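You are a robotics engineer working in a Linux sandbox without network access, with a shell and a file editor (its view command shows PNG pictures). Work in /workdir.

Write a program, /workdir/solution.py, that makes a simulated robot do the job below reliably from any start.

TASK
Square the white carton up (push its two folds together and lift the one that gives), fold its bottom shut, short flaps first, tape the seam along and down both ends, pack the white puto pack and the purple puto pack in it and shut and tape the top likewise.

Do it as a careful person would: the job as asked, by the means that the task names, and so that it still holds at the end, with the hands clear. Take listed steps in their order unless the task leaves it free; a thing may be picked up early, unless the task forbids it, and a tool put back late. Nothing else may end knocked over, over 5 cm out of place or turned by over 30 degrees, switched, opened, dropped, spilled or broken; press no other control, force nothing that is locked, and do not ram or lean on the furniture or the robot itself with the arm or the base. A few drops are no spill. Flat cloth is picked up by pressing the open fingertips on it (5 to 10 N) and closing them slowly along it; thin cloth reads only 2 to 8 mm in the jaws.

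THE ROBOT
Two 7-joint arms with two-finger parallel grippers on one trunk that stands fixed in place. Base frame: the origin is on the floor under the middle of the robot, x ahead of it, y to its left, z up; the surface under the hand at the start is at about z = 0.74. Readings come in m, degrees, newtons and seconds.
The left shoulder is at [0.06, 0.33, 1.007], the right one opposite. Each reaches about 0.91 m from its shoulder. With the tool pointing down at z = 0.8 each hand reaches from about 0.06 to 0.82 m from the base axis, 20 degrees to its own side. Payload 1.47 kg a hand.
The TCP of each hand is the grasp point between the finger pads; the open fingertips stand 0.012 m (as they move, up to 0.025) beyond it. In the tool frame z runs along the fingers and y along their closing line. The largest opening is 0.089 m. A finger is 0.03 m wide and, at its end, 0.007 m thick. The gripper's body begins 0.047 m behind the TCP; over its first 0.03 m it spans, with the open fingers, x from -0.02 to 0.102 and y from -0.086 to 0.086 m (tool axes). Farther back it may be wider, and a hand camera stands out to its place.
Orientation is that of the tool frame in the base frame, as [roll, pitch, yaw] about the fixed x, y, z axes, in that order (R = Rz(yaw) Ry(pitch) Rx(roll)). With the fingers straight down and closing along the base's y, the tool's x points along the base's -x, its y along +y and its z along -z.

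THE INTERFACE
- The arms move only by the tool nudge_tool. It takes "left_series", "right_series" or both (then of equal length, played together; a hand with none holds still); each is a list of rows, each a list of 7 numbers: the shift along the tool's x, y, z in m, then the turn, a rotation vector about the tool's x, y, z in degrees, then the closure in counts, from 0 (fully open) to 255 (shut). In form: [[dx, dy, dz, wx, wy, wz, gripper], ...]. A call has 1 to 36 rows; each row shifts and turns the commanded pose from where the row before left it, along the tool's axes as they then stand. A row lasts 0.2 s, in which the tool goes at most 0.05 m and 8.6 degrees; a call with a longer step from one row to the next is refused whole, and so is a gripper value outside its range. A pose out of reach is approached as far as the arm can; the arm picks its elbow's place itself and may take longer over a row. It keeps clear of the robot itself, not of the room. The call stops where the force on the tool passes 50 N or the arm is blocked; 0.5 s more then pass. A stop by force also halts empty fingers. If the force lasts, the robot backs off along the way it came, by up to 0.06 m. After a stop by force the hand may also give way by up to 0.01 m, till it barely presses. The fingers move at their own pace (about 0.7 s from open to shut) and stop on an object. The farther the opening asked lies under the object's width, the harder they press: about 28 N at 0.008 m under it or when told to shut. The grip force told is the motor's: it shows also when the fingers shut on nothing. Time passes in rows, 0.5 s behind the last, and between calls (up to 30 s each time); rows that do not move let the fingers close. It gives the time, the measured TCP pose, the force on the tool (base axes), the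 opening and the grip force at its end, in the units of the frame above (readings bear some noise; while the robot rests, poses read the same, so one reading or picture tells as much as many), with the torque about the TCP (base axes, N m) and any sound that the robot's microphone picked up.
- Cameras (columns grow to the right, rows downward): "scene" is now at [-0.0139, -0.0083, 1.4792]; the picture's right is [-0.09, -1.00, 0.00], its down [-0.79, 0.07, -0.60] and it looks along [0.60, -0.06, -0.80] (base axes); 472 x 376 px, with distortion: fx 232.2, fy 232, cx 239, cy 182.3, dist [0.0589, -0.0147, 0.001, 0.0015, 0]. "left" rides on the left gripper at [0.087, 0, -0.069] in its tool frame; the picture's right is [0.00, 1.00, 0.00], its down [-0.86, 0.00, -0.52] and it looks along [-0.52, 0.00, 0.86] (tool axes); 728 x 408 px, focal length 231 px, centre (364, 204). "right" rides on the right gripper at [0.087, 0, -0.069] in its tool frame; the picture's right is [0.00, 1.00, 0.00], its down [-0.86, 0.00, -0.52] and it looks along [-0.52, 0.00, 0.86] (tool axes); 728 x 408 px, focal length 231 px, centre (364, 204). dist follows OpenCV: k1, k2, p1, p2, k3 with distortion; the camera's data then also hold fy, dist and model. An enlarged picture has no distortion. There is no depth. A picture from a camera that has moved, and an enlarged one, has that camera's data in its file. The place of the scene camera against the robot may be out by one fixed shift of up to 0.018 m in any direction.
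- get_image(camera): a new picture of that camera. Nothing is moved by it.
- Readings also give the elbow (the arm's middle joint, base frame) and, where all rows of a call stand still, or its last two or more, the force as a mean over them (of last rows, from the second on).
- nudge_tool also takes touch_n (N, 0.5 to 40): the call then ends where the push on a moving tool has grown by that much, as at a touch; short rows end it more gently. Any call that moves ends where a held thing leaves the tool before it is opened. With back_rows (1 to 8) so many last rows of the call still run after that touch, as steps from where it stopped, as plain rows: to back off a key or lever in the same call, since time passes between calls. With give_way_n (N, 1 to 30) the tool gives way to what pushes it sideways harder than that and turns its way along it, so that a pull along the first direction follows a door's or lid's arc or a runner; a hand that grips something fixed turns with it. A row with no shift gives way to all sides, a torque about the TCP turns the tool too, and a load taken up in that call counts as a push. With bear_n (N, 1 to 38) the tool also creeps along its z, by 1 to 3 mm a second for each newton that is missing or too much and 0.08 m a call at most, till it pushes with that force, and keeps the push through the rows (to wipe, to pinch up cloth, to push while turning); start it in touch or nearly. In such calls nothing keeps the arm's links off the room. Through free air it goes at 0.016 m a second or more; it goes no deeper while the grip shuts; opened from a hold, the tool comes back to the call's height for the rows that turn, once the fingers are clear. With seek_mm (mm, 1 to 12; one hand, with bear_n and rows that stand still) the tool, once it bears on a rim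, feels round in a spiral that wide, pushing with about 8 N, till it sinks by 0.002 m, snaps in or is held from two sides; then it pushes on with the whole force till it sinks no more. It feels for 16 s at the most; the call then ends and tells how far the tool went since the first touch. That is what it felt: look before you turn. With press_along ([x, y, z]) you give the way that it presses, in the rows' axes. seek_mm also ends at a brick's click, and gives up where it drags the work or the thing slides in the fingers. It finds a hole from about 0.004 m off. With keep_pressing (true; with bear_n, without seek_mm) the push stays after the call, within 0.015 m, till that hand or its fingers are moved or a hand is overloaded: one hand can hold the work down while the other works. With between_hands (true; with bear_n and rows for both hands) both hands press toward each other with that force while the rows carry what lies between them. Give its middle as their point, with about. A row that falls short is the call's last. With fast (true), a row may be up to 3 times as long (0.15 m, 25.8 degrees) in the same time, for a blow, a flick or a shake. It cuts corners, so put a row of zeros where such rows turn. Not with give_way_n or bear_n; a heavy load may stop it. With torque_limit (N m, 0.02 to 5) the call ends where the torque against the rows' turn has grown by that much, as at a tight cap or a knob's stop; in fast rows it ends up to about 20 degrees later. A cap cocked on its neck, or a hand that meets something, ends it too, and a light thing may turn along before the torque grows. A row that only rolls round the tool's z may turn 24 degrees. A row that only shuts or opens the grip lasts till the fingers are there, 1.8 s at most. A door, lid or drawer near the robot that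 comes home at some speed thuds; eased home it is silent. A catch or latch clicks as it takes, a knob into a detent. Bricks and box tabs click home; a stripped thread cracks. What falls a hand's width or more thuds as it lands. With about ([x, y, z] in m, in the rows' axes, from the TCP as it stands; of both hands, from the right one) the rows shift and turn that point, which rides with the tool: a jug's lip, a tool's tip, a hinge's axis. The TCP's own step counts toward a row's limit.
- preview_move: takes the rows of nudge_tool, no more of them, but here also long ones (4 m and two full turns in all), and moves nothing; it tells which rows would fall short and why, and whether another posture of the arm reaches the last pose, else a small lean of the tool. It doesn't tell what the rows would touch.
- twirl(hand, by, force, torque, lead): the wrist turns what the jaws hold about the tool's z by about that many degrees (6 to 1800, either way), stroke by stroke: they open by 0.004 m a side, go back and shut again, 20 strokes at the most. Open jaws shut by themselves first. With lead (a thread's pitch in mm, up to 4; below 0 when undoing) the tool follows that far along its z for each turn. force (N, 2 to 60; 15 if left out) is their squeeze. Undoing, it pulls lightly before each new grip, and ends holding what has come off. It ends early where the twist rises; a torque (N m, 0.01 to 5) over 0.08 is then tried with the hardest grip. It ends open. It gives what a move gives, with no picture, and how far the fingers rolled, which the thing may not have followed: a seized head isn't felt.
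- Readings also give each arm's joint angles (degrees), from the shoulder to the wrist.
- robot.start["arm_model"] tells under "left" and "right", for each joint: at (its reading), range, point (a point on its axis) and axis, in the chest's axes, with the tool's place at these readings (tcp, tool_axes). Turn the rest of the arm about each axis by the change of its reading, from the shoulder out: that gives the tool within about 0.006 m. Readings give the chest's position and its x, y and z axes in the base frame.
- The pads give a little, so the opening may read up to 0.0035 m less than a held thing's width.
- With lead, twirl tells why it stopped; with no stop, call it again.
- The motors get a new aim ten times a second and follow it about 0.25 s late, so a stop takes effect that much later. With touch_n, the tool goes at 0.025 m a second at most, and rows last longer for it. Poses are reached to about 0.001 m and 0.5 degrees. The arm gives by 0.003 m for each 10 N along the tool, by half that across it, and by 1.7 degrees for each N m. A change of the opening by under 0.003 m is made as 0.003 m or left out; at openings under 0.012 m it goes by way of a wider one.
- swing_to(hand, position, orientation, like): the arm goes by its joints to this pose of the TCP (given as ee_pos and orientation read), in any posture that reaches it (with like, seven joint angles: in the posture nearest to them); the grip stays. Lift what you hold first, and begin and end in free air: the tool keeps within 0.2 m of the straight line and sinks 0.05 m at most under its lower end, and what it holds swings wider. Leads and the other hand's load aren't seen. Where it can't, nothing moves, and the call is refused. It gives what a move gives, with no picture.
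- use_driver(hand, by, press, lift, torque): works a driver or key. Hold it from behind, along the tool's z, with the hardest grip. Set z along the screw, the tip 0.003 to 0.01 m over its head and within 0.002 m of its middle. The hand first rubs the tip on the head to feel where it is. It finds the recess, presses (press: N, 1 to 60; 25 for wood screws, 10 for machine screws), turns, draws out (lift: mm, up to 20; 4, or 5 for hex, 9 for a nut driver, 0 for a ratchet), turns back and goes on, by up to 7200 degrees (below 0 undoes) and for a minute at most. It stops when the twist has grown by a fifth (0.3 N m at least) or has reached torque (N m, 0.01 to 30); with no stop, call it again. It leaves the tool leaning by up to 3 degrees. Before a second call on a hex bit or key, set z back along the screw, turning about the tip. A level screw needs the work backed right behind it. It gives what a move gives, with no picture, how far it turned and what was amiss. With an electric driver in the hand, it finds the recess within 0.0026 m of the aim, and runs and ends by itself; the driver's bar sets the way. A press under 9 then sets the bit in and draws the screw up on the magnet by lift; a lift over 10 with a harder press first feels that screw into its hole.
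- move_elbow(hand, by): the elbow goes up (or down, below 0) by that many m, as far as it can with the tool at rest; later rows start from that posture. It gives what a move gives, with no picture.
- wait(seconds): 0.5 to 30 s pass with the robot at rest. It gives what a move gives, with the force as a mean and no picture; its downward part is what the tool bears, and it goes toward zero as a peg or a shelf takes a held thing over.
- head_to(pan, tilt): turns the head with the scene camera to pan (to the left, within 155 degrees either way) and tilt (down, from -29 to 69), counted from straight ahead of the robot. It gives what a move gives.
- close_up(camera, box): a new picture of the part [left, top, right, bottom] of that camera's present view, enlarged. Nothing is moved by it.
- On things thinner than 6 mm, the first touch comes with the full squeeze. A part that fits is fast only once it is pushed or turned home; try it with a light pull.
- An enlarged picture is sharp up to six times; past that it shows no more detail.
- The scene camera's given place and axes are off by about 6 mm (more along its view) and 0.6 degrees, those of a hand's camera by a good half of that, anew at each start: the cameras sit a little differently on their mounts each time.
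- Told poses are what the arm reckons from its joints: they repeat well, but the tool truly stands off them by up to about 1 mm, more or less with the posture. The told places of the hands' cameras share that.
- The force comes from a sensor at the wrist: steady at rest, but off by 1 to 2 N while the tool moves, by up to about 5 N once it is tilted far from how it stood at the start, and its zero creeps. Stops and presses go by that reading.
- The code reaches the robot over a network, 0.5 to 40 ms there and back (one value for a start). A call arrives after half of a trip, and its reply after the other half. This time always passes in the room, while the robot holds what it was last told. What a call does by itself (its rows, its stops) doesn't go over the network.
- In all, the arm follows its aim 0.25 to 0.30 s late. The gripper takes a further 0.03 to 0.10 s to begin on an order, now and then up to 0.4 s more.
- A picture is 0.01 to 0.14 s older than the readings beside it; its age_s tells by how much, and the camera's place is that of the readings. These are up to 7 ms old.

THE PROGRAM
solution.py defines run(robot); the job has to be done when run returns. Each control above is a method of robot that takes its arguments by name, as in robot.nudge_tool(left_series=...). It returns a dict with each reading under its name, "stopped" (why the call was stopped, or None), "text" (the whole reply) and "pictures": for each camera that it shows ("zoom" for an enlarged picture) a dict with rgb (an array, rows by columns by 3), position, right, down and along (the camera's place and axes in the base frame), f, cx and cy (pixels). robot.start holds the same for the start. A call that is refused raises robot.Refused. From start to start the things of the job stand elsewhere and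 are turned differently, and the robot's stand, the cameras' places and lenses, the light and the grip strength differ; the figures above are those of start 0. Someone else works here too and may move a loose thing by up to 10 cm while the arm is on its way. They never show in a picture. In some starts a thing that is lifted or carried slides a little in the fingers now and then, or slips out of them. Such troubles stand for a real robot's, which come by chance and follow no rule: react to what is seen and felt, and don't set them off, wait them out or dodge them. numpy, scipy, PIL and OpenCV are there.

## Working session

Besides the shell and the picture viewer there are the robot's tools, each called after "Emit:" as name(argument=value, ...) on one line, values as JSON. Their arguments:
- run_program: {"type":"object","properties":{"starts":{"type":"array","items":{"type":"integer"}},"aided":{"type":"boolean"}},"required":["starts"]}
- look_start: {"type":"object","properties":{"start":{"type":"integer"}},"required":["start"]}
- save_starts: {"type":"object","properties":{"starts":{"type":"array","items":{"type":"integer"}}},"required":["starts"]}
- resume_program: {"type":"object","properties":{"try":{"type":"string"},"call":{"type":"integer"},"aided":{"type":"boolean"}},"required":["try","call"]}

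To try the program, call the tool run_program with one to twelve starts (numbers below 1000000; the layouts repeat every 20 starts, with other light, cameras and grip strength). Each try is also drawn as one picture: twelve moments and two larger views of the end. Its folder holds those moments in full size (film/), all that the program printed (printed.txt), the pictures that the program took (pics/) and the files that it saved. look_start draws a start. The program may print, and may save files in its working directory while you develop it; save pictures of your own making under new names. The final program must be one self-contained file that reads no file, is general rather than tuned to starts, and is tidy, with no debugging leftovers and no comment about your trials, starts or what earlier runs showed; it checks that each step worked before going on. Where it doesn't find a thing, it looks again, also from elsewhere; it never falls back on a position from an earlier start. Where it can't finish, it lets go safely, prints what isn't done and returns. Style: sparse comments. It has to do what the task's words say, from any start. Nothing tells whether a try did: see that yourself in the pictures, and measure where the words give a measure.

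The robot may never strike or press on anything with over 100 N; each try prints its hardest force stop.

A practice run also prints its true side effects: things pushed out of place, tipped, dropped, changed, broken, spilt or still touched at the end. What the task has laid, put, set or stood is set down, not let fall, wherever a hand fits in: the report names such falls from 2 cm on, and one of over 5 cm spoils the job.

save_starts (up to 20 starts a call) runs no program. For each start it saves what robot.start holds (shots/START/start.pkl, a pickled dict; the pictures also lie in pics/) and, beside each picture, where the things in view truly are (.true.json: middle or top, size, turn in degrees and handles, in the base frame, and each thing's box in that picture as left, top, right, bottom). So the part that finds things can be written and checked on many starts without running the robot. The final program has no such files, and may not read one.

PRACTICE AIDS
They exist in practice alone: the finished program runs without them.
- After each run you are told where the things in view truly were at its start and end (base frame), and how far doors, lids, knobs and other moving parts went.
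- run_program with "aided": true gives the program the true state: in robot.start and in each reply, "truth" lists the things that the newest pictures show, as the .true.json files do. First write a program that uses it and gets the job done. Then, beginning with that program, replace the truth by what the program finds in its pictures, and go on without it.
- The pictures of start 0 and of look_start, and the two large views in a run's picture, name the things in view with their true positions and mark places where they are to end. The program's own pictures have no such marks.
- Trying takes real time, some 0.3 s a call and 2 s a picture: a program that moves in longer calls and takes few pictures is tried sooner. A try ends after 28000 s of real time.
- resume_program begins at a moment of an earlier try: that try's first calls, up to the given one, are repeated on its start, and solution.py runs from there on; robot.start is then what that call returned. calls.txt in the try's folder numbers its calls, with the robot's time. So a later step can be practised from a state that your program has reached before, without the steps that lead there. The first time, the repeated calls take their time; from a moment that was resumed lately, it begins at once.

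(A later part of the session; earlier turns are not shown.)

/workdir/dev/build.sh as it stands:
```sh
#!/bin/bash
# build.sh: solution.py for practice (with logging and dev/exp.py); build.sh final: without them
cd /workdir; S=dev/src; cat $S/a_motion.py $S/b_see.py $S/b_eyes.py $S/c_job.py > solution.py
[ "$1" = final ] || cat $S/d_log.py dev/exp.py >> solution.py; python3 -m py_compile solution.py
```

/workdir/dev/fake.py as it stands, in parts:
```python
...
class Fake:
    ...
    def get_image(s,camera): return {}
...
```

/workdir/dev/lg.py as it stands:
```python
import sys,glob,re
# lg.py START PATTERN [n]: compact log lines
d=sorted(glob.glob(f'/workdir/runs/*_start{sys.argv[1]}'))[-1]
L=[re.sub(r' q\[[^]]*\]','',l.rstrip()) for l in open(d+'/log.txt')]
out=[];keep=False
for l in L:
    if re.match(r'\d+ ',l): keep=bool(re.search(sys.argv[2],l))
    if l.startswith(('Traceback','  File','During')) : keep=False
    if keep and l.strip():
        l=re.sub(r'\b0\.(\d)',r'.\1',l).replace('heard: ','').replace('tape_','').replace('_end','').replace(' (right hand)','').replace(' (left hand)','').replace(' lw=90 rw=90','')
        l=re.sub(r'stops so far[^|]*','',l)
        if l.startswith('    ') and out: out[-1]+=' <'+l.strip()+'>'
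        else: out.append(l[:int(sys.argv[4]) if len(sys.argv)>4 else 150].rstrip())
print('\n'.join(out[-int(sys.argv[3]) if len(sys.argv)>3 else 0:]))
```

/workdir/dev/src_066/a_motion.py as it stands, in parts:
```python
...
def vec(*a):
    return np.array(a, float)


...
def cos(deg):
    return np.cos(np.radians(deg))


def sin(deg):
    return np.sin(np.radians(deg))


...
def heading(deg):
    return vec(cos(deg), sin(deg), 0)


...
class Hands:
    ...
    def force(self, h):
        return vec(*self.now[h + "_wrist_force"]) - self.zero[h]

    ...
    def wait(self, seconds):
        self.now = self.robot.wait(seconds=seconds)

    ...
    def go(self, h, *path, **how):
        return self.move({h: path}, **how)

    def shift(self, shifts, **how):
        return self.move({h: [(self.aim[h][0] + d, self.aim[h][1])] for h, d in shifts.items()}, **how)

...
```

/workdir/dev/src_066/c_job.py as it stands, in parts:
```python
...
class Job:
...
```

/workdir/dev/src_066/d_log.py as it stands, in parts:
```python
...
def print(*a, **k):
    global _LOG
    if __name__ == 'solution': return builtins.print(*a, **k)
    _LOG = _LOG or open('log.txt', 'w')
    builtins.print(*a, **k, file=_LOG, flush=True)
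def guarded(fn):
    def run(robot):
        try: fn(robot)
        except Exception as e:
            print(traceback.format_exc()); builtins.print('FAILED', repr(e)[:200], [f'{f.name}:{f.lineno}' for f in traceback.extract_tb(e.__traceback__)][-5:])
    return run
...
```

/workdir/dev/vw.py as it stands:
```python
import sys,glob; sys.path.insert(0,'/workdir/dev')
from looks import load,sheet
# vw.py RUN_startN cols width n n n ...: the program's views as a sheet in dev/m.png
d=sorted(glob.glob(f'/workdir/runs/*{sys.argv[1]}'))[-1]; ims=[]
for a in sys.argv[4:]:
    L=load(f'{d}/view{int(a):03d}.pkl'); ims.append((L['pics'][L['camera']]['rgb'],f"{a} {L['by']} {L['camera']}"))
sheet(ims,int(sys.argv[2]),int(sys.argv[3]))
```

View /workdir/dev/m.png

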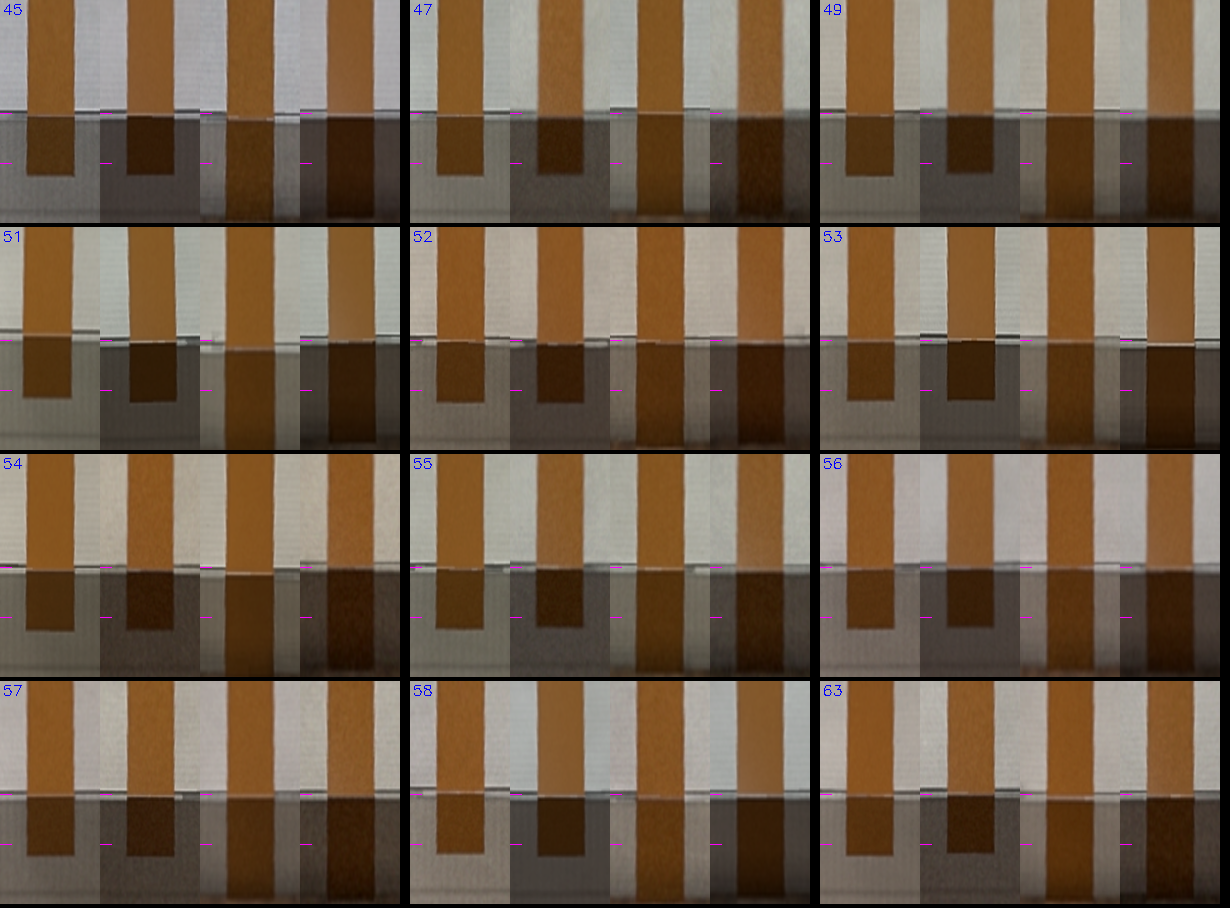

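```bash
cd /workdir && for n in 49 54 56 57; do echo == $n; python3 dev/lg.py $n 'roll|tape_second' 11 130 | head -9; done; for n in 52 53 56; do echo == $n; grep -E "roll:" runs/066_start$n/log.txt | awk '$1>650' | head -6 | cut -c1-120; done
```

```text
== 49
773 second:1241 r[.5 .101 .981] F[.1 -.3 .2]
775 roll:1192 r[.499 .091 .986] F[.6 5.3 1.1] e[-1 3 3]
776 second:1244 r[.501 .1 .981] F[.1 .2 0 ]
777 second:1241 r[.5 .101 .972] F[.2 -.2 .2] e[-0 -1 2]
778 roll:1192 r[.499 .091 .977] F[1.3 5.2 1 ] e[-1 3 3] !! rip
780 roll:1192 r[.499 .091 .961] F[.1 5.2 1.8] e[-1 3 3] !! rip
781 roll:1192 r[.498 .091 .947] F[.4 5.4 2.1] e[-2 3 4] !! snap, rip
782 second:1249 r[.498 .067 .962] F[.7 5.5 .1] e[-1 3 3] !! snap
783 second:1253 r[.499 .075 .968] F[.2 -.1 .6] e[-1 -1 2]
== 54
804 roll:1192 r[.412 .09 .974] F[.7 4.5 1.1] e[-1 2 5] !! rip
804 roll:1192 r[.412 .089 .975] F[.6 5 1.2] e[-1 3 6]
806 second:1244 r[.413 .099 .969] F[.4 .2 .5] e[-1 -0 4]
808 second:1241 r[.413 .099 .961] F[.2 .1 .2] e[-1 0 4]
809 roll:1192 r[.412 .089 .966] F[.8 5 1.4] e[-1 3 5]
810 roll:1192 r[.412 .089 .95 ] F[.4 5.4 1.7] e[-1 3 6] !! rip
811 roll:1192 r[.412 .089 .936] F[.7 5.5 2.2] e[-1 3 7] !! snap, rip
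812 second:1249 r[.412 .065 .951] F[.1 4.6 .1] e[-1 3 5] !! snap
814 second:1253 r[.413 .075 .958] F[-.2 .2 .4] e[-1 -0 5]
== 56
764 second:1241 r[.504 .096 .982] F[.2 .2 .2]
766 roll:1192 r[.503 .087 .987] F[.5 5.4 1.1] e[-1 3 2]
767 second:1244 r[.505 .097 .982] F[.1 .3 0 ]
768 second:1241 r[.504 .096 .973] F[.3 .2 .1]
769 roll:1192 r[.503 .087 .979] F[.9 5.7 .6] e[0 3 2] !! rip
770 roll:1192 r[.503 .088 .962] F[.1 5.2 1.5] e[-0 4 2]
771 roll:1192 r[.503 .088 .948] F[-.3 5.5 1.5] e[-0 4 2] !! rip, snap, rip
773 second:1249 r[.502 .064 .963] F[1 5.4 .5] e[-1 3 1] !! snap
774 second:1253 r[.505 .072 .969] F[.3 .2 .2]
== 57
819 second:1241 r[.5 .099 .981] F[-.6 -.6 -.9]
820 roll:1192 r[.498 .09 .986] F[-.1 5.5 -.8] e[-0 4 1]
822 second:1244 r[.5 .098 .981] F[-.2 -.8 -1 ] e[1 -1 -1]
823 second:1241 r[.5 .098 .972] F[-.5 -.5 -.8]
824 roll:1192 r[.498 .09 .978] F[.2 5.7 -.2] e[-0 4 1] !! rip
825 roll:1192 r[.498 .09 .962] F[-.2 5.5 .7] e[-1 4 2]
826 roll:1192 r[.498 .09 .947] F[-.5 5.6 .9] e[-0 4 2] !! rip, snap, rip
827 second:1249 r[.498 .067 .963] F[.3 5.5 -1.2] e[-1 4 1] !! snap
828 second:1253 r[.5 .075 .97 ] F[-.5 -.3 -.3]
== 52
732 roll:1192 r[0.413 -0.318 0.992] F[0.1 -3.9 0.3] !! heard: rip  
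732 roll:1192 r[0.413 -0.316 0.993] F[0.3 -5.6 0.4]  
734 roll:1192 r[0.413 -0.316 1.013] F[-0.1 -5 -0.5] !! heard: snap, rip  
735 roll:1192 r[0.413 -0.315 1.034] F[0 -4.7 -0.6] e[-1 -1 -1] !! heard: rip  
736 roll:1192 r[0.413 -0.314 1.035] F[0 -6.1 -0.2]  
739 roll:1192 r[0.413 -0.302 1.056] F[0.5 0.3 7.1] e[0 0 5] !! heard: rip  
== 53
707 roll:1192 r[0.413 -0.316 0.992] F[-0.3 -4.6 0.2] !! heard: rip, snap, rip, snap, rip  
708 roll:1192 r[0.413 -0.315 0.992] F[0.1 -5.8 0.2] e[1 -2 0] !! heard: snap, rip  
709 roll:1192 r[0.413 -0.315 1.012] F[-0.1 -5.7 -0.1] !! heard: snap, rip  
710 roll:1192 r[0.412 -0.314 1.033] F[0.1 -5.4 -0.8] e[-0 -2 -1] !! heard: rip  
713 roll:1192 r[0.413 -0.305 1.052] F[0.1 -6.3 5.8] e[1 -2 3] !! heard: rip  
714 roll:1192 r[0.413 -0.305 1.052] F[0.1 -6.3 5.7] e[1 -2 4]  
== 56
717 roll:1192 r[0.501 -0.319 0.991] F[0.4 -4.3 0 ] e[-0 -2 -0] !! heard: rip  
718 roll:1192 r[0.501 -0.317 0.991] F[0.2 -5.7 0.5] e[0 -3 0]  
719 roll:1192 r[0.501 -0.317 1.011] F[0.1 -5.6 0.2] e[-0 -3 -1] !! heard: rip  
721 roll:1192 r[0.501 -0.317 1.033] F[0.2 -5.9 -0.2] e[-0 -3 -1] !! heard: rip  
723 roll:1192 r[0.501 -0.304 1.051] F[0.2 -1 6.7] e[0 0 3] !! heard: rip  
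725 roll:1192 r[0.501 -0.28 1.051] F[0.2 -0.9 7.2] e[-0 0 3] !! heard: rip  
```

```bash
cd /workdir && grep -n -B32 "fell flat" runs/066_start63/log.txt | sed 's/ q\[[^]]*\]//g; s/\b0\./\./g' | cut -c1-150; grep -n -B22 -A8 "seen clearly" runs/066_start58/log.txt | grep -E "V[0-9]|clearly" | cut -c1-120
```

```text
45-106 take_pack:785 l[.426 .158 .815] F[.5 -.7 .7]  
46-109 take_pack:786 l[.428 .157 .771] F[-.1 -.4 .3]  
47-110 take_pack:788 l[.428 .157 .772] F[0 -.5 .3]  
48-113 set_pack:799 l[.38 .34 .831] F[.4 -.2 -1.4]  
49-116 set_pack:800 l[.38 .34 .771] F[.5 -.5 .2] row 13 (left hand): touch 
50-118 set_pack:804 l[.38 .34 .771] F[.2 -.3 .2]  
51-119 set_pack:805 l[.38 .339 .912] F[.2 -.1 -.4]  
52-122 approach:738 l[.364 .026 .915] F[.2 -.6 .2] r[.364 -.202 .915] F[-.7 -.2 -.7]  
53-126 slide_flat:858 l[.364 .024 .782] F[-.2 0 -.1] r[.364 -.202 .784] F[-.3 .1 .1]  
54-127 slide_flat:861 l[.364 .024 .773] F[0 .1 .6] row 7 (left hand): touch 
55-129 slide_flat:861 r[.364 -.202 .776] F[-.3 0 1 ] row 6 (right hand): touch 
56-130 slide_flat:864 l[.364 .024 .773] F[-2.3 1.2 4.8] r[.364 -.202 .776] F[-.5 .3 4.2]  
57-133 slide_flat:865 l[.41 -.007 .773] F[-1.7 1.5 4.9] r[.41 -.233 .776] F[-2.7 1.2 6 ]  
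58-135 slide_flat:866 l[.41 -.006 .885] F[.1 .2 0 ] r[.41 -.234 .885] F[0 -.1 -.2]  
59-138 look:726 l[.41 .141 1.08 ] F[0 -.2 .2] r[.41 -.38 1.08] F[-.2 .4 -.3]  
60-   V24 carton flat [ .408 -.119] -.5
61-142 approach:738 l[.41 .091 .884] F[0 .6 -.4] r[.406 -.33 .884] F[.2 -.2 .1]  
62-144 square:885 l[.411 .091 .775] F[.1 -.3 -.1] r[.407 -.329 .775] F[-.3 -.1 .2]  
63-146 square:887 l[.41 .091 .765] F[-.2 -.2 .9] row 8 (left hand): touch 
64-148 square:887 r[.407 -.329 .765] F[0 .1 .3] row 7 (right hand): touch 
65-150 square:888 l[.41 .078 .765] F[0 0 .1] r[.407 -.329 .771] F[.2 0 .2]  
66-153 square:889 r[.406 -.308 .77 ] F[-.1 -.9 .1] row 13 (right hand): touch 
67-155 square:898 r[.408 -.301 .784] F[-.3 -11.1 .1] e[1 -5 -0]  
68-162 square:900 r[.41 -.153 .916] F[-.8 -1.5 7.1] e[2 -0 4] l[.411 .094 .763] F[.2 2.9 -1.1] e[1 3 -1]  
69-163 square:908 l[.411 .133 .784] F[.3 -.4 .5]  
70-166 square:909 l[.411 .273 .944] F[.7 -.5 -.1]  
71-169 square:910 r[.409 -.085 .893] F[.1 0 .3]  
72-177 square:911 r[.41 -.039 .849] F[0 -.2 .1]  
73-191 square:913 r[.407 -.185 .914] F[.3 -.2 -.1]  
74-192 square:914 r[.407 -.216 .995] F[.1 -.2 0 ]  
75-195 look:726 l[.409 .216 1.079] F[.2 0 -.2] r[.41 -.303 1.08 ] F[.2 -.3 .1]  
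76-   V30 carton flat [ .382 -.029] -2.1
77:square the carton: the carton fell flat again
25-   V12 thing tape gun right [ 0.522 -0.496] 5 s=0.49
27-   V13 thing purple pack right [0.508 0.266] -28 s=0.44
29-   V14 thing purple pack right [0.551 0.243] -27 s=0.22
31-   V15 thing purple pack right [0.506 0.267] -28 s=0.46
33-   V16 thing purple pack right [0.508 0.266] -28 s=0.43
35-   V17 thing purple pack right [0.551 0.243] -27 s=0.22
37-   V18 thing purple pack right [0.506 0.267] -28 s=0.40
39-   V19 thing purple pack right [0.508 0.266] -28 s=0.45
41-   V20 thing purple pack right [0.551 0.243] -27 s=0.21
42:set the purple pack aside: the purple pack isn't seen clearly
46-   V23 carton flat [ 0.463 -0.148] -0.8
48-   V24 thing purple pack right [0.506 0.267] -28 s=0.42
50-   V25 thing purple pack right [0.508 0.266] -28 s=0.43
```

```bash
cd /workdir && grep -A12 "V25 thing" runs/066_start58/log.txt | cut -c1-110; python3 dev/vw.py 066_start58 2 620 13 14 26 27; grep -h "square:900\|square:90[0-9] r\|square:910\|square:911" runs/06[56]_start*/log.txt | awk '{print $2,$6,$7,$8}' | sed 's/square://' | tr '\n' ' ' | sed 's/ 900/\n900/g'
```

```text
   V25 thing purple pack right [0.508 0.266] -28 s=0.43
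79 take_pack:774 l[0.508 0.266 0.84 ] F[0.1 0.1 0.3] q[ 3 8 5 131 -1 42 -19]  
   V26 thing purple pack right [0.551 0.243] -27 s=0.21
80 take_pack:774 l[0.551 0.243 0.91 ] F[-0.4 -0.2 -0.3] q[ 4 9 6 116 -1 56 -17]  
   V27 thing purple pack right [0.506 0.267] -28 s=0.43
82 take_pack:774 l[0.505 0.267 0.91 ] F[0 0 -0.1] q[ 3 -0 5 127 0 53 -20]  
   V28 thing purple pack right [0.508 0.266] -28 s=0.43
83 take_pack:774 l[0.508 0.266 0.84 ] F[0.1 -0.2 0.5] q[ 3 8 5 131 -1 42 -20]  
   V29 thing purple pack right [0.509 0.265] -28 s=0.32
85 take_pack:785 l[0.508 0.266 0.815] F[0.4 0.3 -0.1]  
87 take_pack:786 l[0.507 0.266 0.771] F[0.3 0.4 -0.7]  
88 take_pack:788 l[0.507 0.266 0.771] F[-0.1 0.1 -0.4]  
92 set_pack:799 l[0.412 0.48 0.83 ] F[-0.1 0.2 -2 ]  
900 F[-0.1 -0.2 0.8] 901 F[-0.1 0 0.1] 903 F[-0.1 0.2 -0.4] 904 F[-0.2 0.2 -0.3]
900 F[-0.5 0.6 2.9] 901 F[-0.6 -0.4 1.2] 903 F[0 0.5 -0.3] 904 F[-0.2 0.2 -0.2]
900 F[0.3 -0.4 1.4] 901 F[-0.3 -0.6 0.5] 903 F[0 0 -0.2] 904 F[-0.2 0 0.3]
900 F[0 -0.3 2 901 F[-0.2 -0.3 0.7] 903 F[-0.1 -0.1 0 904 F[-0.2 -0.3 -0.2]
900 F[1 -0.3 1.4] 901 F[0 -0.1 0.8] 903 F[0.1 0 -0.1] 904 F[0.3 -0.2 -0.3]
900 F[-0.1 -0.4 0.9] 901 F[-0.1 0 0.5] 903 F[-0.1 0.3 -0.3] 904 F[-0.4 -0.2 -0.2]
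900 F[0.5 -0.4 5.4] 907 F[0.1 -0.6 6.8] 907 F[-0.6 -0.6 8.3] 910 F[-0.1 0.4 1.7] 911 F[0.4 -0.8 1.3]
900 F[-0.8 -1.4 6.1] 907 F[-0.7 -1.4 6.1] 907 F[-1.4 -1.3 7.7] 910 F[0.6 -0.6 0.6] 911 F[-0.1 -0.3 0.4]
900 F[-0.5 -1.5 4.8] 907 F[-0.7 -1.5 4.8] 907 F[-0.7 -1.5 5.9] 907 F[-0.9 -1.2 7.7] 910 F[-0.9 -0.2 2.7] 911 F[-0.4 -0.4 0.4]
900 F[0.1 -1.8 6.8] 907 F[-0.9 -1.4 8.4] 910 F[0.4 -0.6 1.4] 911 F[0 -0.4 0.8]
900 F[-1 -1.4 4.2] 907 F[-1.5 -1.6 5.8] 907 F[-2.2 -1 7.8] 910 F[-0.1 -0.2 1.8] 911 F[-0.7 -0.2 0.9]
900 F[-1 -0.6 5.3] 907 F[-0.4 -0.8 5.4] 907 F[-1 -0.7 7.2] 910 F[0.1 0.6 2.1] 911 F[0 0.5 0.6]
900 F[-0.7 -1.1 5.1] 907 F[-0.5 -1.3 5 907 F[-2.1 -1 6.9] 907 F[-1.3 -1 8.4] 910 F[-0.5 -0.3 1.7] 911 F[0.1 -0.2 0.9]
900 F[-0.5 -1.5 5.8] 907 F[-1.4 -1.3 7.6] 910 F[0.6 -0.5 0.6] 911 F[0.2 -0.5 0
900 F[-1.1 -1.1 5 907 F[-1.1 -1 4.9] 907 F[-1 -0.6 6.4] 907 F[-1.8 -0.6 8.3] 910 F[0.2 -0.5 0.2] 911 F[0.3 -0.3 0.1]
900 F[-0.9 -1.3 6.5] 907 F[-0.6 -1.5 6.6] 907 F[-1 -1.2 8 910 F[-0.5 -0.3 0.4] 911 F[0 -0.1 0.4]
900 F[-0.8 -1.5 5.4] 907 F[-0.9 -1.4 7.2] 910 F[-0.1 -0.3 0.6] 911 F[-0.5 -0.7 0.8]
900 F[-0.8 -1.5 7.1] 910 F[0.1 0 0.3] 911 F[0 -0.2 0.1]
900 F[-0.3 -1 0.3] 907 F[-0.2 -1 0.3] 907 F[-0.1 -1.3 0.3] 907 ] F[0 -0.7 907 ] F[-0.8 -0.6 907 ] F[0.2 -0.5 907 ] F[-2.3 -0.4 907 ] F[-2.1 0.1 910 F[-0.5 -0.7 0.7] 911 F[-0.1 -0.2 0.4] 
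```

View /workdir/dev/m.png

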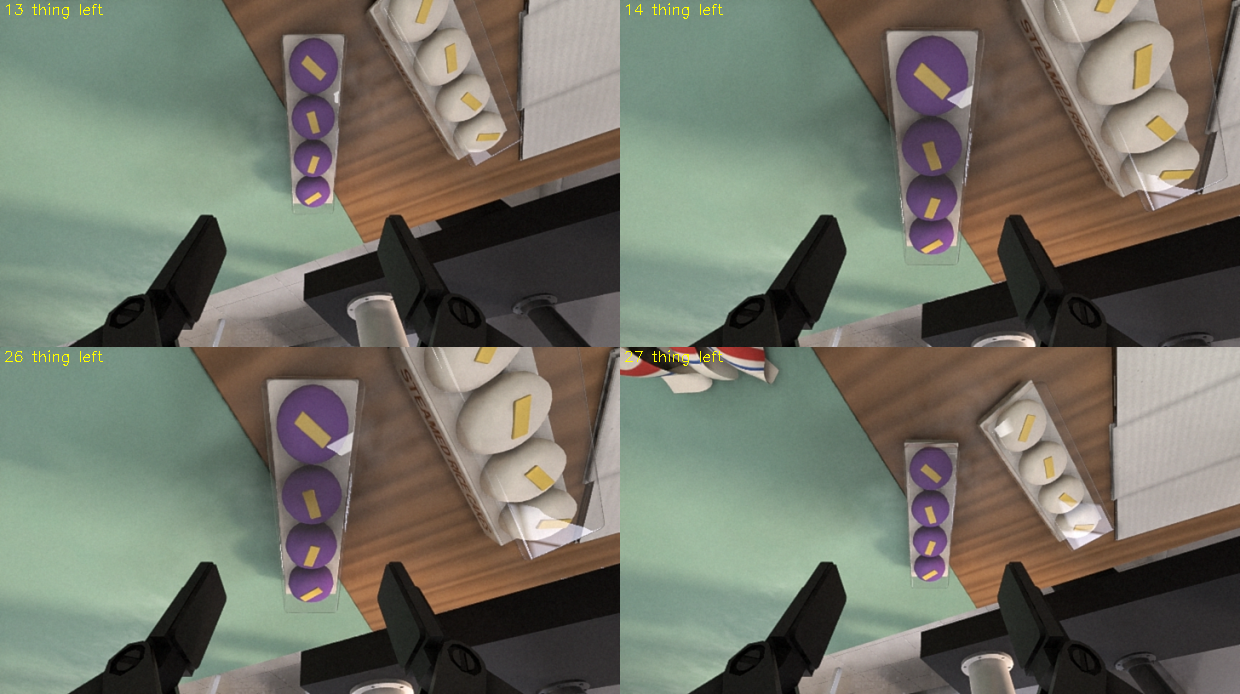

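```bash
cd /workdir && grep -A34 "fell flat" runs/066_start63/log.txt | sed 's/ q\[[^]]*\]//g; s/\b0\./\./g' | cut -c1-140; python3 dev/vw.py 066_start63 3 420 22 23 24 28 29 30 34 35 36
```

```text
square the carton: the carton fell flat again
199 look:726 l[.382 .23 1.08 ] F[-.2 -.4 .1] r[.382 -.29 1.08 ] F[-.4 0 .3]  
   V33 carton flat [ .389 -.03 ] -2.3
204 approach:738 l[.391 .083 .913] F[-.2 .4 .3] r[.387 -.143 .915] F[.8 .1 -.3]  
206 slide_flat:858 l[.391 .084 .781] F[.1 -.2 -.2] r[.387 -.143 .783] F[-.5 0 .3]  
208 slide_flat:861 l[.391 .084 .773] F[.2 .1 .6] row 6 (left hand): touch 
210 slide_flat:861 r[.387 -.143 .776] F[-.9 -.4 1 ] row 6 (right hand): touch 
211 slide_flat:864 l[.391 .084 .773] F[-.7 1.1 4.3] r[.387 -.143 .776] F[-2 -1 4.6]  
215 slide_flat:865 l[.408 -.006 .773] F[-.5 .3 3.5] e[0 1 2] r[.411 -.233 .776] F[-3.3 .3 6.7] e[-1 1 2]  
217 slide_flat:866 l[.408 -.005 .885] F[.1 -.1 -.3] r[.411 -.233 .884] F[-.5 0 .1]  
221 look:726 l[.41 .14 1.081] F[.1 -.3 .1] r[.41 -.379 1.08 ] F[-.5 0 0 ]  
   V39 carton flat [ .431 -.119] 1.5
225 approach:738 l[.429 -.005 .914] F[0 .2 0 ] r[.432 -.232 .914] F[.2 -.1 0 ]  
228 slide_flat:858 l[.428 -.005 .783] F[0 -.8 -.2] r[.431 -.232 .781] F[.1 .3 -.1]  
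230 slide_flat:861 l[.429 -.005 .773] F[0 .1 .8] row 7 (left hand): touch 
231 slide_flat:861 r[.432 -.232 .776] F[-.1 -.2 .7] row 5 (right hand): touch 
232 slide_flat:864 l[.429 -.005 .773] F[-.6 .6 3.7] r[.432 -.232 .776] F[-1.4 -.3 4.3]  
235 slide_flat:865 l[.411 -.007 .773] F[.1 .2 3.3] r[.409 -.234 .776] F[2.1 -.8 4 ] e[1 -1 2]  
237 slide_flat:866 l[.411 -.007 .885] F[-.1 -.3 -.2] r[.408 -.234 .884] F[.1 -.2 -.3]  
240 look:726 l[.409 .14 1.08 ] F[0 -.2 -.2] r[.409 -.382 1.079] F[-.2 -.5 -.5]  
   V45 carton flat [ .411 -.12 ] .5
244 approach:738 l[.409 .088 .884] F[.5 -.1 -.2] r[.412 -.331 .884] F[.5 .4 .5]  
247 square:885 l[.409 .088 .775] F[-.8 0 .7] r[.412 -.331 .775] F[-.3 .1 0 ]  
249 square:887 l[.409 .089 .765] F[-.4 .1 1.4] row 7 (left hand): touch 
251 square:887 r[.412 -.331 .765] F[-.4 .3 .2] row 7 (right hand): touch 
252 square:888 l[.409 .077 .765] F[-.2 .1 0 ] r[.412 -.331 .771] F[-.6 .1 0 ]  
255 square:889 r[.412 -.31 .772] F[-.4 .2 .2] row 13 (right hand): touch 
258 square:898 r[.412 -.302 .787] F[-.2 -11.8 1.5] e[0 -4 1]  
264 square:900 r[.411 -.154 .913] F[-.3 -1 .3] l[.409 .092 .764] F[-.2 .5 .3]  
265 square:907 r[.411 -.155 .912] F[-.2 -1 .3]  
266 square:907 r[.411 -.155 .911] F[-.1 -1.3 .3]  
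267 square:907 r[.411 -.155 .91 ] F[0 -.7 .7]  
267 square:907 r[.411 -.154 .91 ] F[-.8 -.6 2.5]  
268 square:907 r[.411 -.154 .91 ] F[.2 -.5 3.7]  
269 square:907 r[.412 -.154 .91 ] F[-2.3 -.4 6.5] e[0 1 3]  
```

View /workdir/dev/m.png

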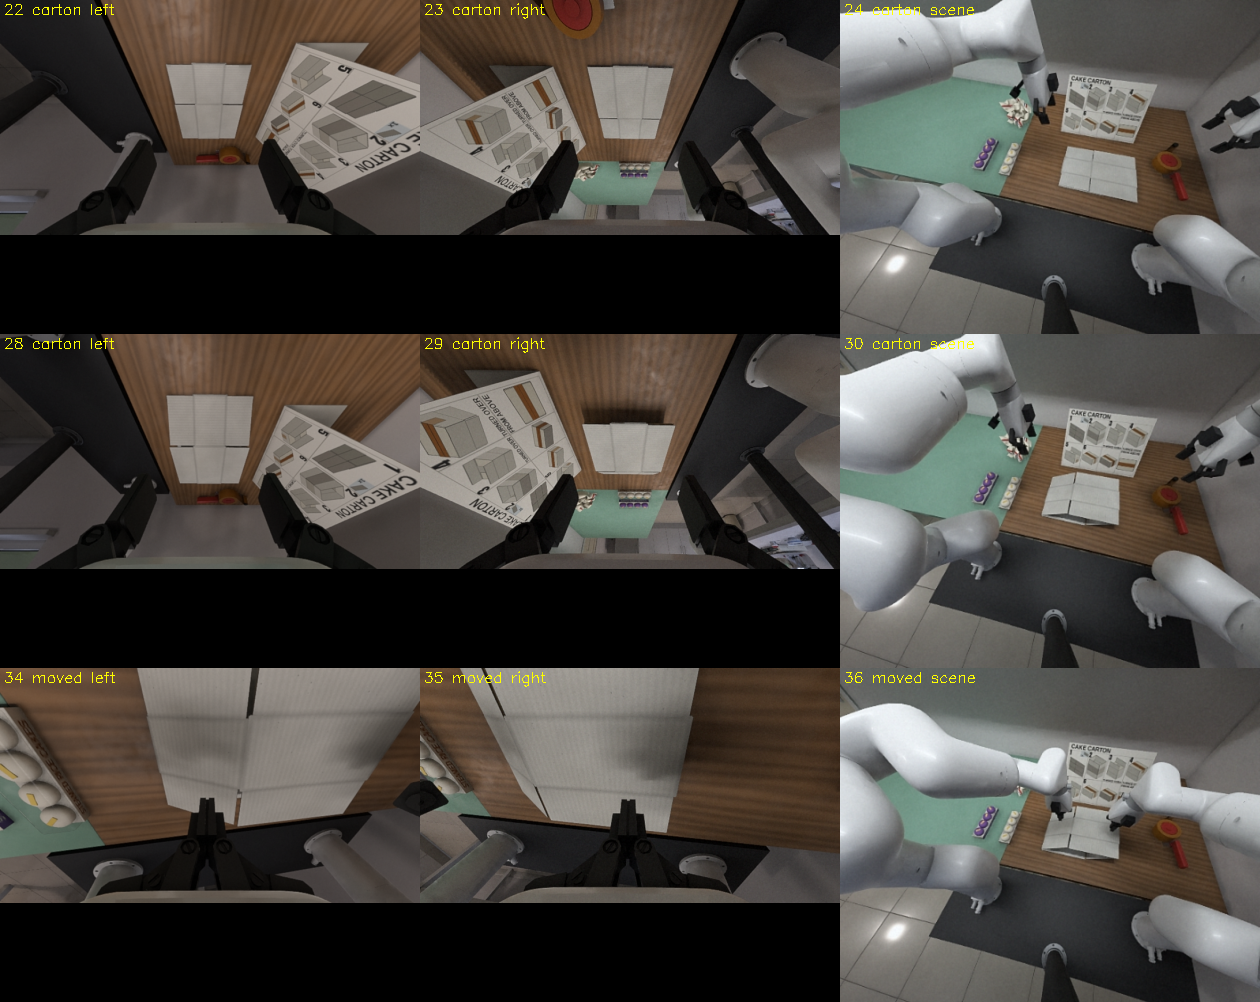

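```bash
cd /workdir && ls dev/*.py | tr '\n' ' '; grep -n "" runs/066_start63/calls.txt | sed -n '1,3p;72,95p' | cut -c1-120
```

```text
dev/br.py dev/cam.py dev/crop.py dev/data.py dev/exp.py dev/exp_whole.py dev/fake.py dev/g.py dev/g2.py dev/gunview.py dev/ik.py dev/ik10.py dev/ik11.py dev/ik12.py dev/ik13.py dev/ik2.py dev/ik3.py dev/ik4.py dev/ik5.py dev/ik6.py dev/ik7.py dev/ik8.py dev/ik9.py dev/kin.py dev/lay.py dev/lg.py dev/lib0.py dev/lib1.py dev/looks.py dev/mont.py dev/ov.py dev/pg.py dev/pg2.py dev/pg3.py dev/stats.py dev/sw.py dev/t1.py dev/t10.py dev/t10b.py dev/t11.py dev/t12.py dev/t13.py dev/t14.py dev/t15.py dev/t2.py dev/t3.py dev/t4.py dev/t5.py dev/t6.py dev/t7.py dev/t8.py dev/t9.py dev/tab.py dev/tail.py dev/tape.py dev/tc.py dev/top.py dev/tt.py dev/vt.py dev/vw.py 1:1 1.2 s nudge_tool
2:2 4.4 s swing_to
3:3 7.5 s swing_to
72:72 144.3 s nudge_tool
73:73 146.4 s nudge_tool
74:74 148.3 s nudge_tool
75:75 149.7 s nudge_tool
76:76 152.8 s nudge_tool
77:77 155.2 s nudge_tool
78:78 161.8 s nudge_tool
79:79 163.4 s nudge_tool
80:80 165.7 s nudge_tool
81:81 169.1 s nudge_tool
82:82 176.7 s nudge_tool
83:83 185.2 s wait
84:84 190.8 s nudge_tool
85:85 192.0 s nudge_tool
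86:86 195.2 s nudge_tool
87:87 195.2 s get_image
88:88 195.3 s get_image
89:89 195.4 s get_image
90:90 198.6 s nudge_tool
91:91 198.7 s get_image
92:92 198.8 s get_image
93:93 198.9 s get_image
94:94 204.1 s nudge_tool
95:95 204.1 s get_image
```

```bash
cd /workdir && cat > dev/exp.py <<'EOF'


def run(robot):
    job = Job(robot); hands = job.hands
    u = -heading(-0.5 + 90); right_axes = hands.aim["right"][1]
    here = hands.aim["right"][0] - vec(.002, 0, .004)
    fold = lambda a, press: (here + (0.15 - press) * (cos(a) * u + sin(a) * Z) - .147 * (cos(92) * u + sin(92) * Z), right_axes)
    hands.aim["right"] = hands.aim["right"][0] - vec(.002, 0, .004), right_axes
    hands.shift({"left": -0.04 * u + 0.02 * Z}, step=0.01); print(hands.force("right"))
    hands.shift({"left": -0.14 * u + 0.16 * Z}); print(hands.force("right"))
    for a in range(96, 121, 4):
        hands.go("right", fold(a, 0.003), step=0.006)
        if a in (96, 104, 112): robot.get_image(camera="scene")
run = guarded(run)
EOF
dev/build.sh
```

```text
(no output)
```

Emit:
resume_program(try="066_start63", call=78)

```text
start 63: the program ran to its end; ended at 174 s after 12 calls; force stops 0; side effects: none; picture: runs/067_start63/film.png
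truly, at the start (base frame, m): white carton middle [0.366, -0.015, 0.741], turned -90.0 degrees; white puto pack middle [0.424, 0.156, 0.762], turned 0.0 degrees; white carton inside top [0.321, -0.015, 0.818], turned -90.0 degrees; purple puto pack middle [0.381, 0.318, 0.762], turned 57.0 degrees; white carton front top flap middle [0.454, -0.015, 0.741], turned to 0.0 degrees (shut 90.0, open 0.0); white carton back top flap middle [0.454, -0.165, 0.75], turned to 0.0 degrees (shut 90.0, open 0.0); white carton left top flap middle [0.451, 0.02, 0.748], turned to 0.0 degrees (shut 90.0, open 0.0); white carton back wall middle [0.366, -0.165, 0.75], turned to 178.0 degrees (shut 90.0, open 0.0); white carton left wall middle [0.366, 0.02, 0.748], turned to 2.0 degrees (shut 90.0, open 0.0); white carton front bottom flap middle [0.278, -0.015, 0.741], turned to 0.0 degrees (shut 90.0, open 0.0); white carton left bottom flap middle [0.281, 0.02, 0.748], turned to 0.0 degrees (shut 90.0, open 0.0); carton leaflet middle [0.735, -0.09, 0.873], turned -90.0 degrees; white carton back bottom flap middle [0.278, -0.165, 0.75], turned to 0.0 degrees (shut 90.0, open 0.0); steamer cloth middle [0.722, 0.415, 0.767], its own corners [[0.644, 0.468, 0.743], [0.611, 0.364, 0.742], [0.756, 0.344, 0.74], [0.75, 0.553, 0.787]], 25% lying open; red tape gun middle [0.39, -0.416, 0.769], turned 10.0 degrees
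truly, at the end (base frame, m): white carton middle [0.413, 0.03, 0.741], turned -90.0 degrees; white puto pack middle [0.377, 0.34, 0.762], turned 0.0 degrees; white carton inside top [0.368, 0.031, 0.818], turned -90.0 degrees; purple puto pack middle [0.377, 0.48, 0.762], turned 0.0 degrees; white carton back wall middle [0.412, -0.085, 0.84], turned to 140.4 degrees (shut 90.0, open 0.0); white carton back bottom flap middle [0.325, -0.085, 0.84], turned to 0.0 degrees (shut 90.0, open 0.0); white carton back top flap middle [0.5, -0.085, 0.84], turned to 0.0 degrees (shut 90.0, open 0.0); white carton right bottom flap middle [0.328, -0.138, 0.79], turned to -0.0 degrees (shut 90.0, open 0.0); white carton left wall middle [0.413, 0.084, 0.792], turned to 39.6 degrees (shut 90.0, open 0.0); white carton front bottom flap middle [0.325, 0.031, 0.742], turned to 0.2 degrees (shut 90.0, open 0.0); white carton front top flap middle [0.501, 0.03, 0.742], turned to 0.1 degrees (shut 90.0, open 0.0); white carton left bottom flap middle [0.329, 0.084, 0.792], turned to 0.0 degrees (shut 90.0, open 0.0); white carton left top flap middle [0.498, 0.083, 0.792], turned to 0.0 degrees (shut 90.0, open 0.0); carton leaflet middle [0.735, -0.09, 0.873], turned -90.0 degrees; steamer cloth middle [0.722, 0.415, 0.767], its own corners [[0.644, 0.468, 0.743], [0.611, 0.364, 0.742], [0.756, 0.344, 0.74], [0.75, 0.553, 0.787]], 25% lying open; red tape gun middle [0.487, -0.455, 0.769], turned 6.0 degrees
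truly, parts that move: white carton front top flap turns from 90 (shut) to 0 (open) degrees: 0 at the start, 0 to 0.1 on the way, 0.1 at the end; white carton back top flap turns from 90 (shut) to 0 (open) degrees: 0 at the start, 0 to 0 on the way, 0 at the end; white carton left top flap turns from 90 (shut) to 0 (open) degrees: 0 at the start, 0 to 0 on the way, 0 at the end; white carton back wall turns from 90 (shut) to 0 (open) degrees: 178 at the start, 86.9 to 178 on the way, 140.4 at the end; white carton left wall turns from 90 (shut) to 0 (open) degrees: 2 at the start, 2 to 93.1 on the way, 39.6 at the end; white carton front bottom flap turns from 90 (shut) to 0 (open) degrees: 0 at the start, 0 to 0.3 on the way, 0.2 at the end; white carton left bottom flap turns from 90 (shut) to 0 (open) degrees: 0 at the start, 0 to 0 on the way, 0 at the end; white carton back bottom flap turns from 90 (shut) to 0 (open) degrees: 0 at the start, 0 to 0 on the way, 0 at the end
```

```bash
cd /workdir && cut -c1-120 runs/067_start63/log.txt; grep -h "square:900" runs/066_start*/log.txt | cut -c1-130
```

```text
163 l[0.41 0.133 0.783] F[0.2 -3.3 1.6]  
[ 0.2  0.4 -0.2]
166 l[0.412 0.273 0.942] F[0.1 -3.6 1.3]  
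[ 0.3  0.5 -0.1]
167 r[0.408 -0.143 0.911] F[0.8 1.4 -7 ]  
168 r[0.409 -0.133 0.91 ] F[0.8 1.4 -6.8]  
169 r[0.409 -0.122 0.908] F[0.9 1.2 -7.1]  
170 r[0.409 -0.113 0.904] F[1.2 1.4 -6.8]  
172 r[0.409 -0.103 0.901] F[0.7 1.4 -6.7]  
173 r[0.409 -0.094 0.898] F[1.2 1.2 -7.2]  
174 r[0.409 -0.085 0.892] F[1 1.2 -7.1]  
138 square:900 r[0.409 -0.157 0.915] F[0.5 -0.4 5.4] e[2 1 3] l[0.411 0.088 0.764] F[0.3 1.5 -0.6]  
134 square:900 r[0.485 -0.154 0.915] F[-0.8 -1.4 6.1] e[1 -0 3] l[0.489 0.093 0.763] F[-0.7 3.3 -1.2] e[1 2 -0]  
138 square:900 r[0.492 -0.17 0.915] F[-0.5 -1.5 4.8] e[1 -0 3] l[0.495 0.077 0.764] F[0.2 2.9 -2.2]  
141 square:900 r[0.414 -0.161 0.915] F[0.1 -1.8 6.8] e[1 -0 4] l[0.414 0.086 0.763] F[0.2 3.2 -1.2]  
138 square:900 r[0.409 -0.164 0.916] F[-1 -1.4 4.2] e[1 0 3] l[0.413 0.083 0.763] F[0 3.8 -1 ] e[0 2 -1]  
128 square:900 r[0.408 -0.154 0.915] F[-1 -0.6 5.3] e[2 -0 3] l[0.412 0.092 0.763] F[-0.2 1.1 -0.5]  
161 square:900 r[0.406 -0.165 0.916] F[-0.7 -1.1 5.1] e[-0 0 4] l[0.396 0.081 0.764] F[-0.7 2.4 -0.8] e[1 2 0]  
134 square:900 r[0.49 -0.156 0.915] F[-0.5 -1.5 5.8] e[0 -0 4] l[0.495 0.091 0.764] F[-1.2 4.2 -2 ] e[1 3 1]  
134 square:900 r[0.486 -0.155 0.916] F[-1.1 -1.1 5 ] e[-0 -0 3] l[0.486 0.091 0.763] F[0.4 1.3 -1.4] e[0 2 -0]  
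134 square:900 r[0.489 -0.156 0.916] F[-0.9 -1.3 6.5] e[1 -0 3] l[0.485 0.091 0.763] F[0.1 3.3 -1.2] e[-0 3 -0]  
160 square:900 r[0.445 -0.158 0.916] F[-0.8 -1.5 5.4] e[1 0 3] l[0.447 0.088 0.764] F[0.2 2.8 -0.4]  
162 square:900 r[0.41 -0.153 0.916] F[-0.8 -1.5 7.1] e[2 -0 4] l[0.411 0.094 0.763] F[0.2 2.9 -1.1] e[1 3 -1]  
264 square:900 r[0.411 -0.154 0.913] F[-0.3 -1 0.3] l[0.409 0.092 0.764] F[-0.2 0.5 0.3]  
```

```bash
cd /workdir && cat > dev/exp.py <<'EOF'


def run(robot):
    job = Job(robot); hands = job.hands
    u = -heading(-0.5 + 90); right_axes = hands.aim["right"][1]
    here = hands.aim["right"][0] - vec(.002, 0, .004)
    fold = lambda a, press: (here + (0.15 - press) * (cos(a) * u + sin(a) * Z) - .147 * (cos(92) * u + sin(92) * Z), right_axes)
    hands.zero["right"] -= vec(-.8, -1.5, 7.1)
    for press in np.arange(0.008, 0.0141, 0.001):
        hands.go("right", fold(92, press), step=0.002)
        if hands.force("right")[2] > 7: break
    hands.shift({"left": -0.04 * u + 0.02 * Z}, step=0.01); print(hands.force("right"))
    hands.shift({"left": -0.14 * u + 0.16 * Z}); print(hands.force("right"))
    for a in range(96, 121, 4):
        hands.go("right", fold(a, press), step=0.006)
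    for a in (125, 130, 135, 140, 145):
        if hands.go("right", fold(a, press), step=0.002, touch=5): break
    hands.wait(8)
    hands.go("right", *[fold(a, -0.002) for a in (130, 120, 110, 100, 90, 80)], step=0.008)
run = guarded(run)
EOF
dev/build.sh
```

```text
(no output)
```

Emit:
resume_program(try="066_start63", call=78)

```text
start 63: the program ran to its end; ended at 196 s after 16 calls; force stops 0; side effects: none; picture: runs/068_start63/film.png
truly, at the start (base frame, m): white carton middle [0.366, -0.015, 0.741], turned -90.0 degrees; white puto pack middle [0.424, 0.156, 0.762], turned 0.0 degrees; white carton inside top [0.321, -0.015, 0.818], turned -90.0 degrees; purple puto pack middle [0.381, 0.318, 0.762], turned 57.0 degrees; white carton front top flap middle [0.454, -0.015, 0.741], turned to 0.0 degrees (shut 90.0, open 0.0); white carton back top flap middle [0.454, -0.165, 0.75], turned to 0.0 degrees (shut 90.0, open 0.0); white carton left top flap middle [0.451, 0.02, 0.748], turned to 0.0 degrees (shut 90.0, open 0.0); white carton back wall middle [0.366, -0.165, 0.75], turned to 178.0 degrees (shut 90.0, open 0.0); white carton left wall middle [0.366, 0.02, 0.748], turned to 2.0 degrees (shut 90.0, open 0.0); white carton front bottom flap middle [0.278, -0.015, 0.741], turned to 0.0 degrees (shut 90.0, open 0.0); white carton left bottom flap middle [0.281, 0.02, 0.748], turned to 0.0 degrees (shut 90.0, open 0.0); carton leaflet middle [0.735, -0.09, 0.873], turned -90.0 degrees; white carton back bottom flap middle [0.278, -0.165, 0.75], turned to 0.0 degrees (shut 90.0, open 0.0); steamer cloth middle [0.722, 0.415, 0.767], its own corners [[0.644, 0.468, 0.743], [0.611, 0.364, 0.742], [0.756, 0.344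, 0.74], [0.75, 0.553, 0.787]], 25% lying open; red tape gun middle [0.39, -0.416, 0.769], turned 10.0 degrees
truly, at the end (base frame, m): white carton middle [0.413, -0.025, 0.741], turned -90.0 degrees; white puto pack middle [0.377, 0.34, 0.762], turned 0.0 degrees; purple puto pack middle [0.377, 0.48, 0.762], turned 0.0 degrees; white carton right wall middle [0.413, -0.133, 0.818], turned to 92.7 degrees (shut 90.0, open 0.0); white carton right bottom flap middle [0.328, -0.132, 0.818], turned to 0.0 degrees (shut 90.0, open 0.0); white carton right top flap middle [0.497, -0.134, 0.818], turned to 0.0 degrees (shut 90.0, open 0.0); white carton back wall middle [0.414, -0.018, 0.895], turned to 87.3 degrees (shut 90.0, open 0.0); white carton back bottom flap middle [0.326, -0.017, 0.895], turned to 0.0 degrees (shut 90.0, open 0.0); white carton back top flap middle [0.501, -0.018, 0.895], turned to 0.0 degrees (shut 90.0, open 0.0); white carton left wall middle [0.414, 0.09, 0.818], turned to 92.7 degrees (shut 90.0, open 0.0); white carton left bottom flap middle [0.33, 0.091, 0.818], turned to -0.0 degrees (shut 90.0, open 0.0); white carton left top flap middle [0.499, 0.09, 0.818], turned to -0.0 degrees (shut 90.0, open 0.0); white carton front bottom flap middle [0.326, -0.024, 0.742], turned to 0.1 degrees (shut 90.0, open 0.0); white carton front top flap middle [0.501, -0.026, 0.742], turned to 0.2 degrees (shut 90.0, open 0.0); red tape gun middle [0.487, -0.455, 0.769], turned 6.0 degrees; carton leaflet middle [0.735, -0.09, 0.873], turned -90.0 degrees
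truly, parts that move: white carton front top flap turns from 90 (shut) to 0 (open) degrees: 0 at the start, 0 to 0.2 on the way, 0.2 at the end; white carton back top flap turns from 90 (shut) to 0 (open) degrees: 0 at the start, 0 to 0 on the way, 0 at the end; white carton left top flap turns from 90 (shut) to 0 (open) degrees: 0 at the start, 0 to 0 on the way, -0 at the end; white carton back wall turns from 90 (shut) to 0 (open) degrees: 178 at the start, 45 to 178 on the way, 87.3 at the end; white carton left wall turns from 90 (shut) to 0 (open) degrees: 2 at the start, 2 to 135 on the way, 92.7 at the end; white carton front bottom flap turns from 90 (shut) to 0 (open) degrees: 0 at the start, 0 to 0.1 on the way, 0.1 at the end; white carton left bottom flap turns from 90 (shut) to 0 (open) degrees: 0 at the start, 0 to 0 on the way, -0 at the end; white carton back bottom flap turns from 90 (shut) to 0 (open) degrees: 0 at the start, 0 to 0 on the way, 0 at the end
```

```bash
cd /workdir && cut -c1-120 runs/068_start63/log.txt
```

```text
163 r[0.41 -0.152 0.914] F[-2.4 -0.7 20 ] e[2 1 8]  
165 l[0.41 0.133 0.783] F[0.2 -3.5 1.5]  
[-2.2 -0.4 19.6]
168 l[0.412 0.273 0.942] F[0.2 -3.3 1.3]  
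[-2.1 -0.3 19.4]
169 r[0.41 -0.142 0.913] F[-1.6 1.1 18.4] e[2 1 8]  
170 r[0.41 -0.131 0.912] F[-2.1 2.3 19.1] e[2 2 7]  
171 r[0.41 -0.121 0.91 ] F[-1.2 3.1 17.6] e[2 3 7]  
172 r[0.408 -0.114 0.9 ] F[-0.8 1.2 6.9]  
173 r[0.408 -0.104 0.895] F[-1 0.7 4.7]  
174 r[0.408 -0.096 0.89 ] F[0.9 0.3 2.8] e[-1 0 -2]  
175 r[0.407 -0.087 0.885] F[0.9 0.4 2.5] e[-1 0 -3]  
177 r[0.407 -0.078 0.877] F[-0.1 -0.5 0.4] e[-2 -1 -4]  
179 r[0.407 -0.068 0.87 ] F[0.1 -0.5 0.7] e[-2 -1 -3]  
181 r[0.407 -0.058 0.862] F[0.5 -0.5 0.9] e[-2 -1 -3]  
182 r[0.408 -0.056 0.861] F[-0.2 -0.3 1.1] row 4 (right hand): touch 
196 r[0.406 -0.186 0.913] F[0.1 0 0.1]  
```

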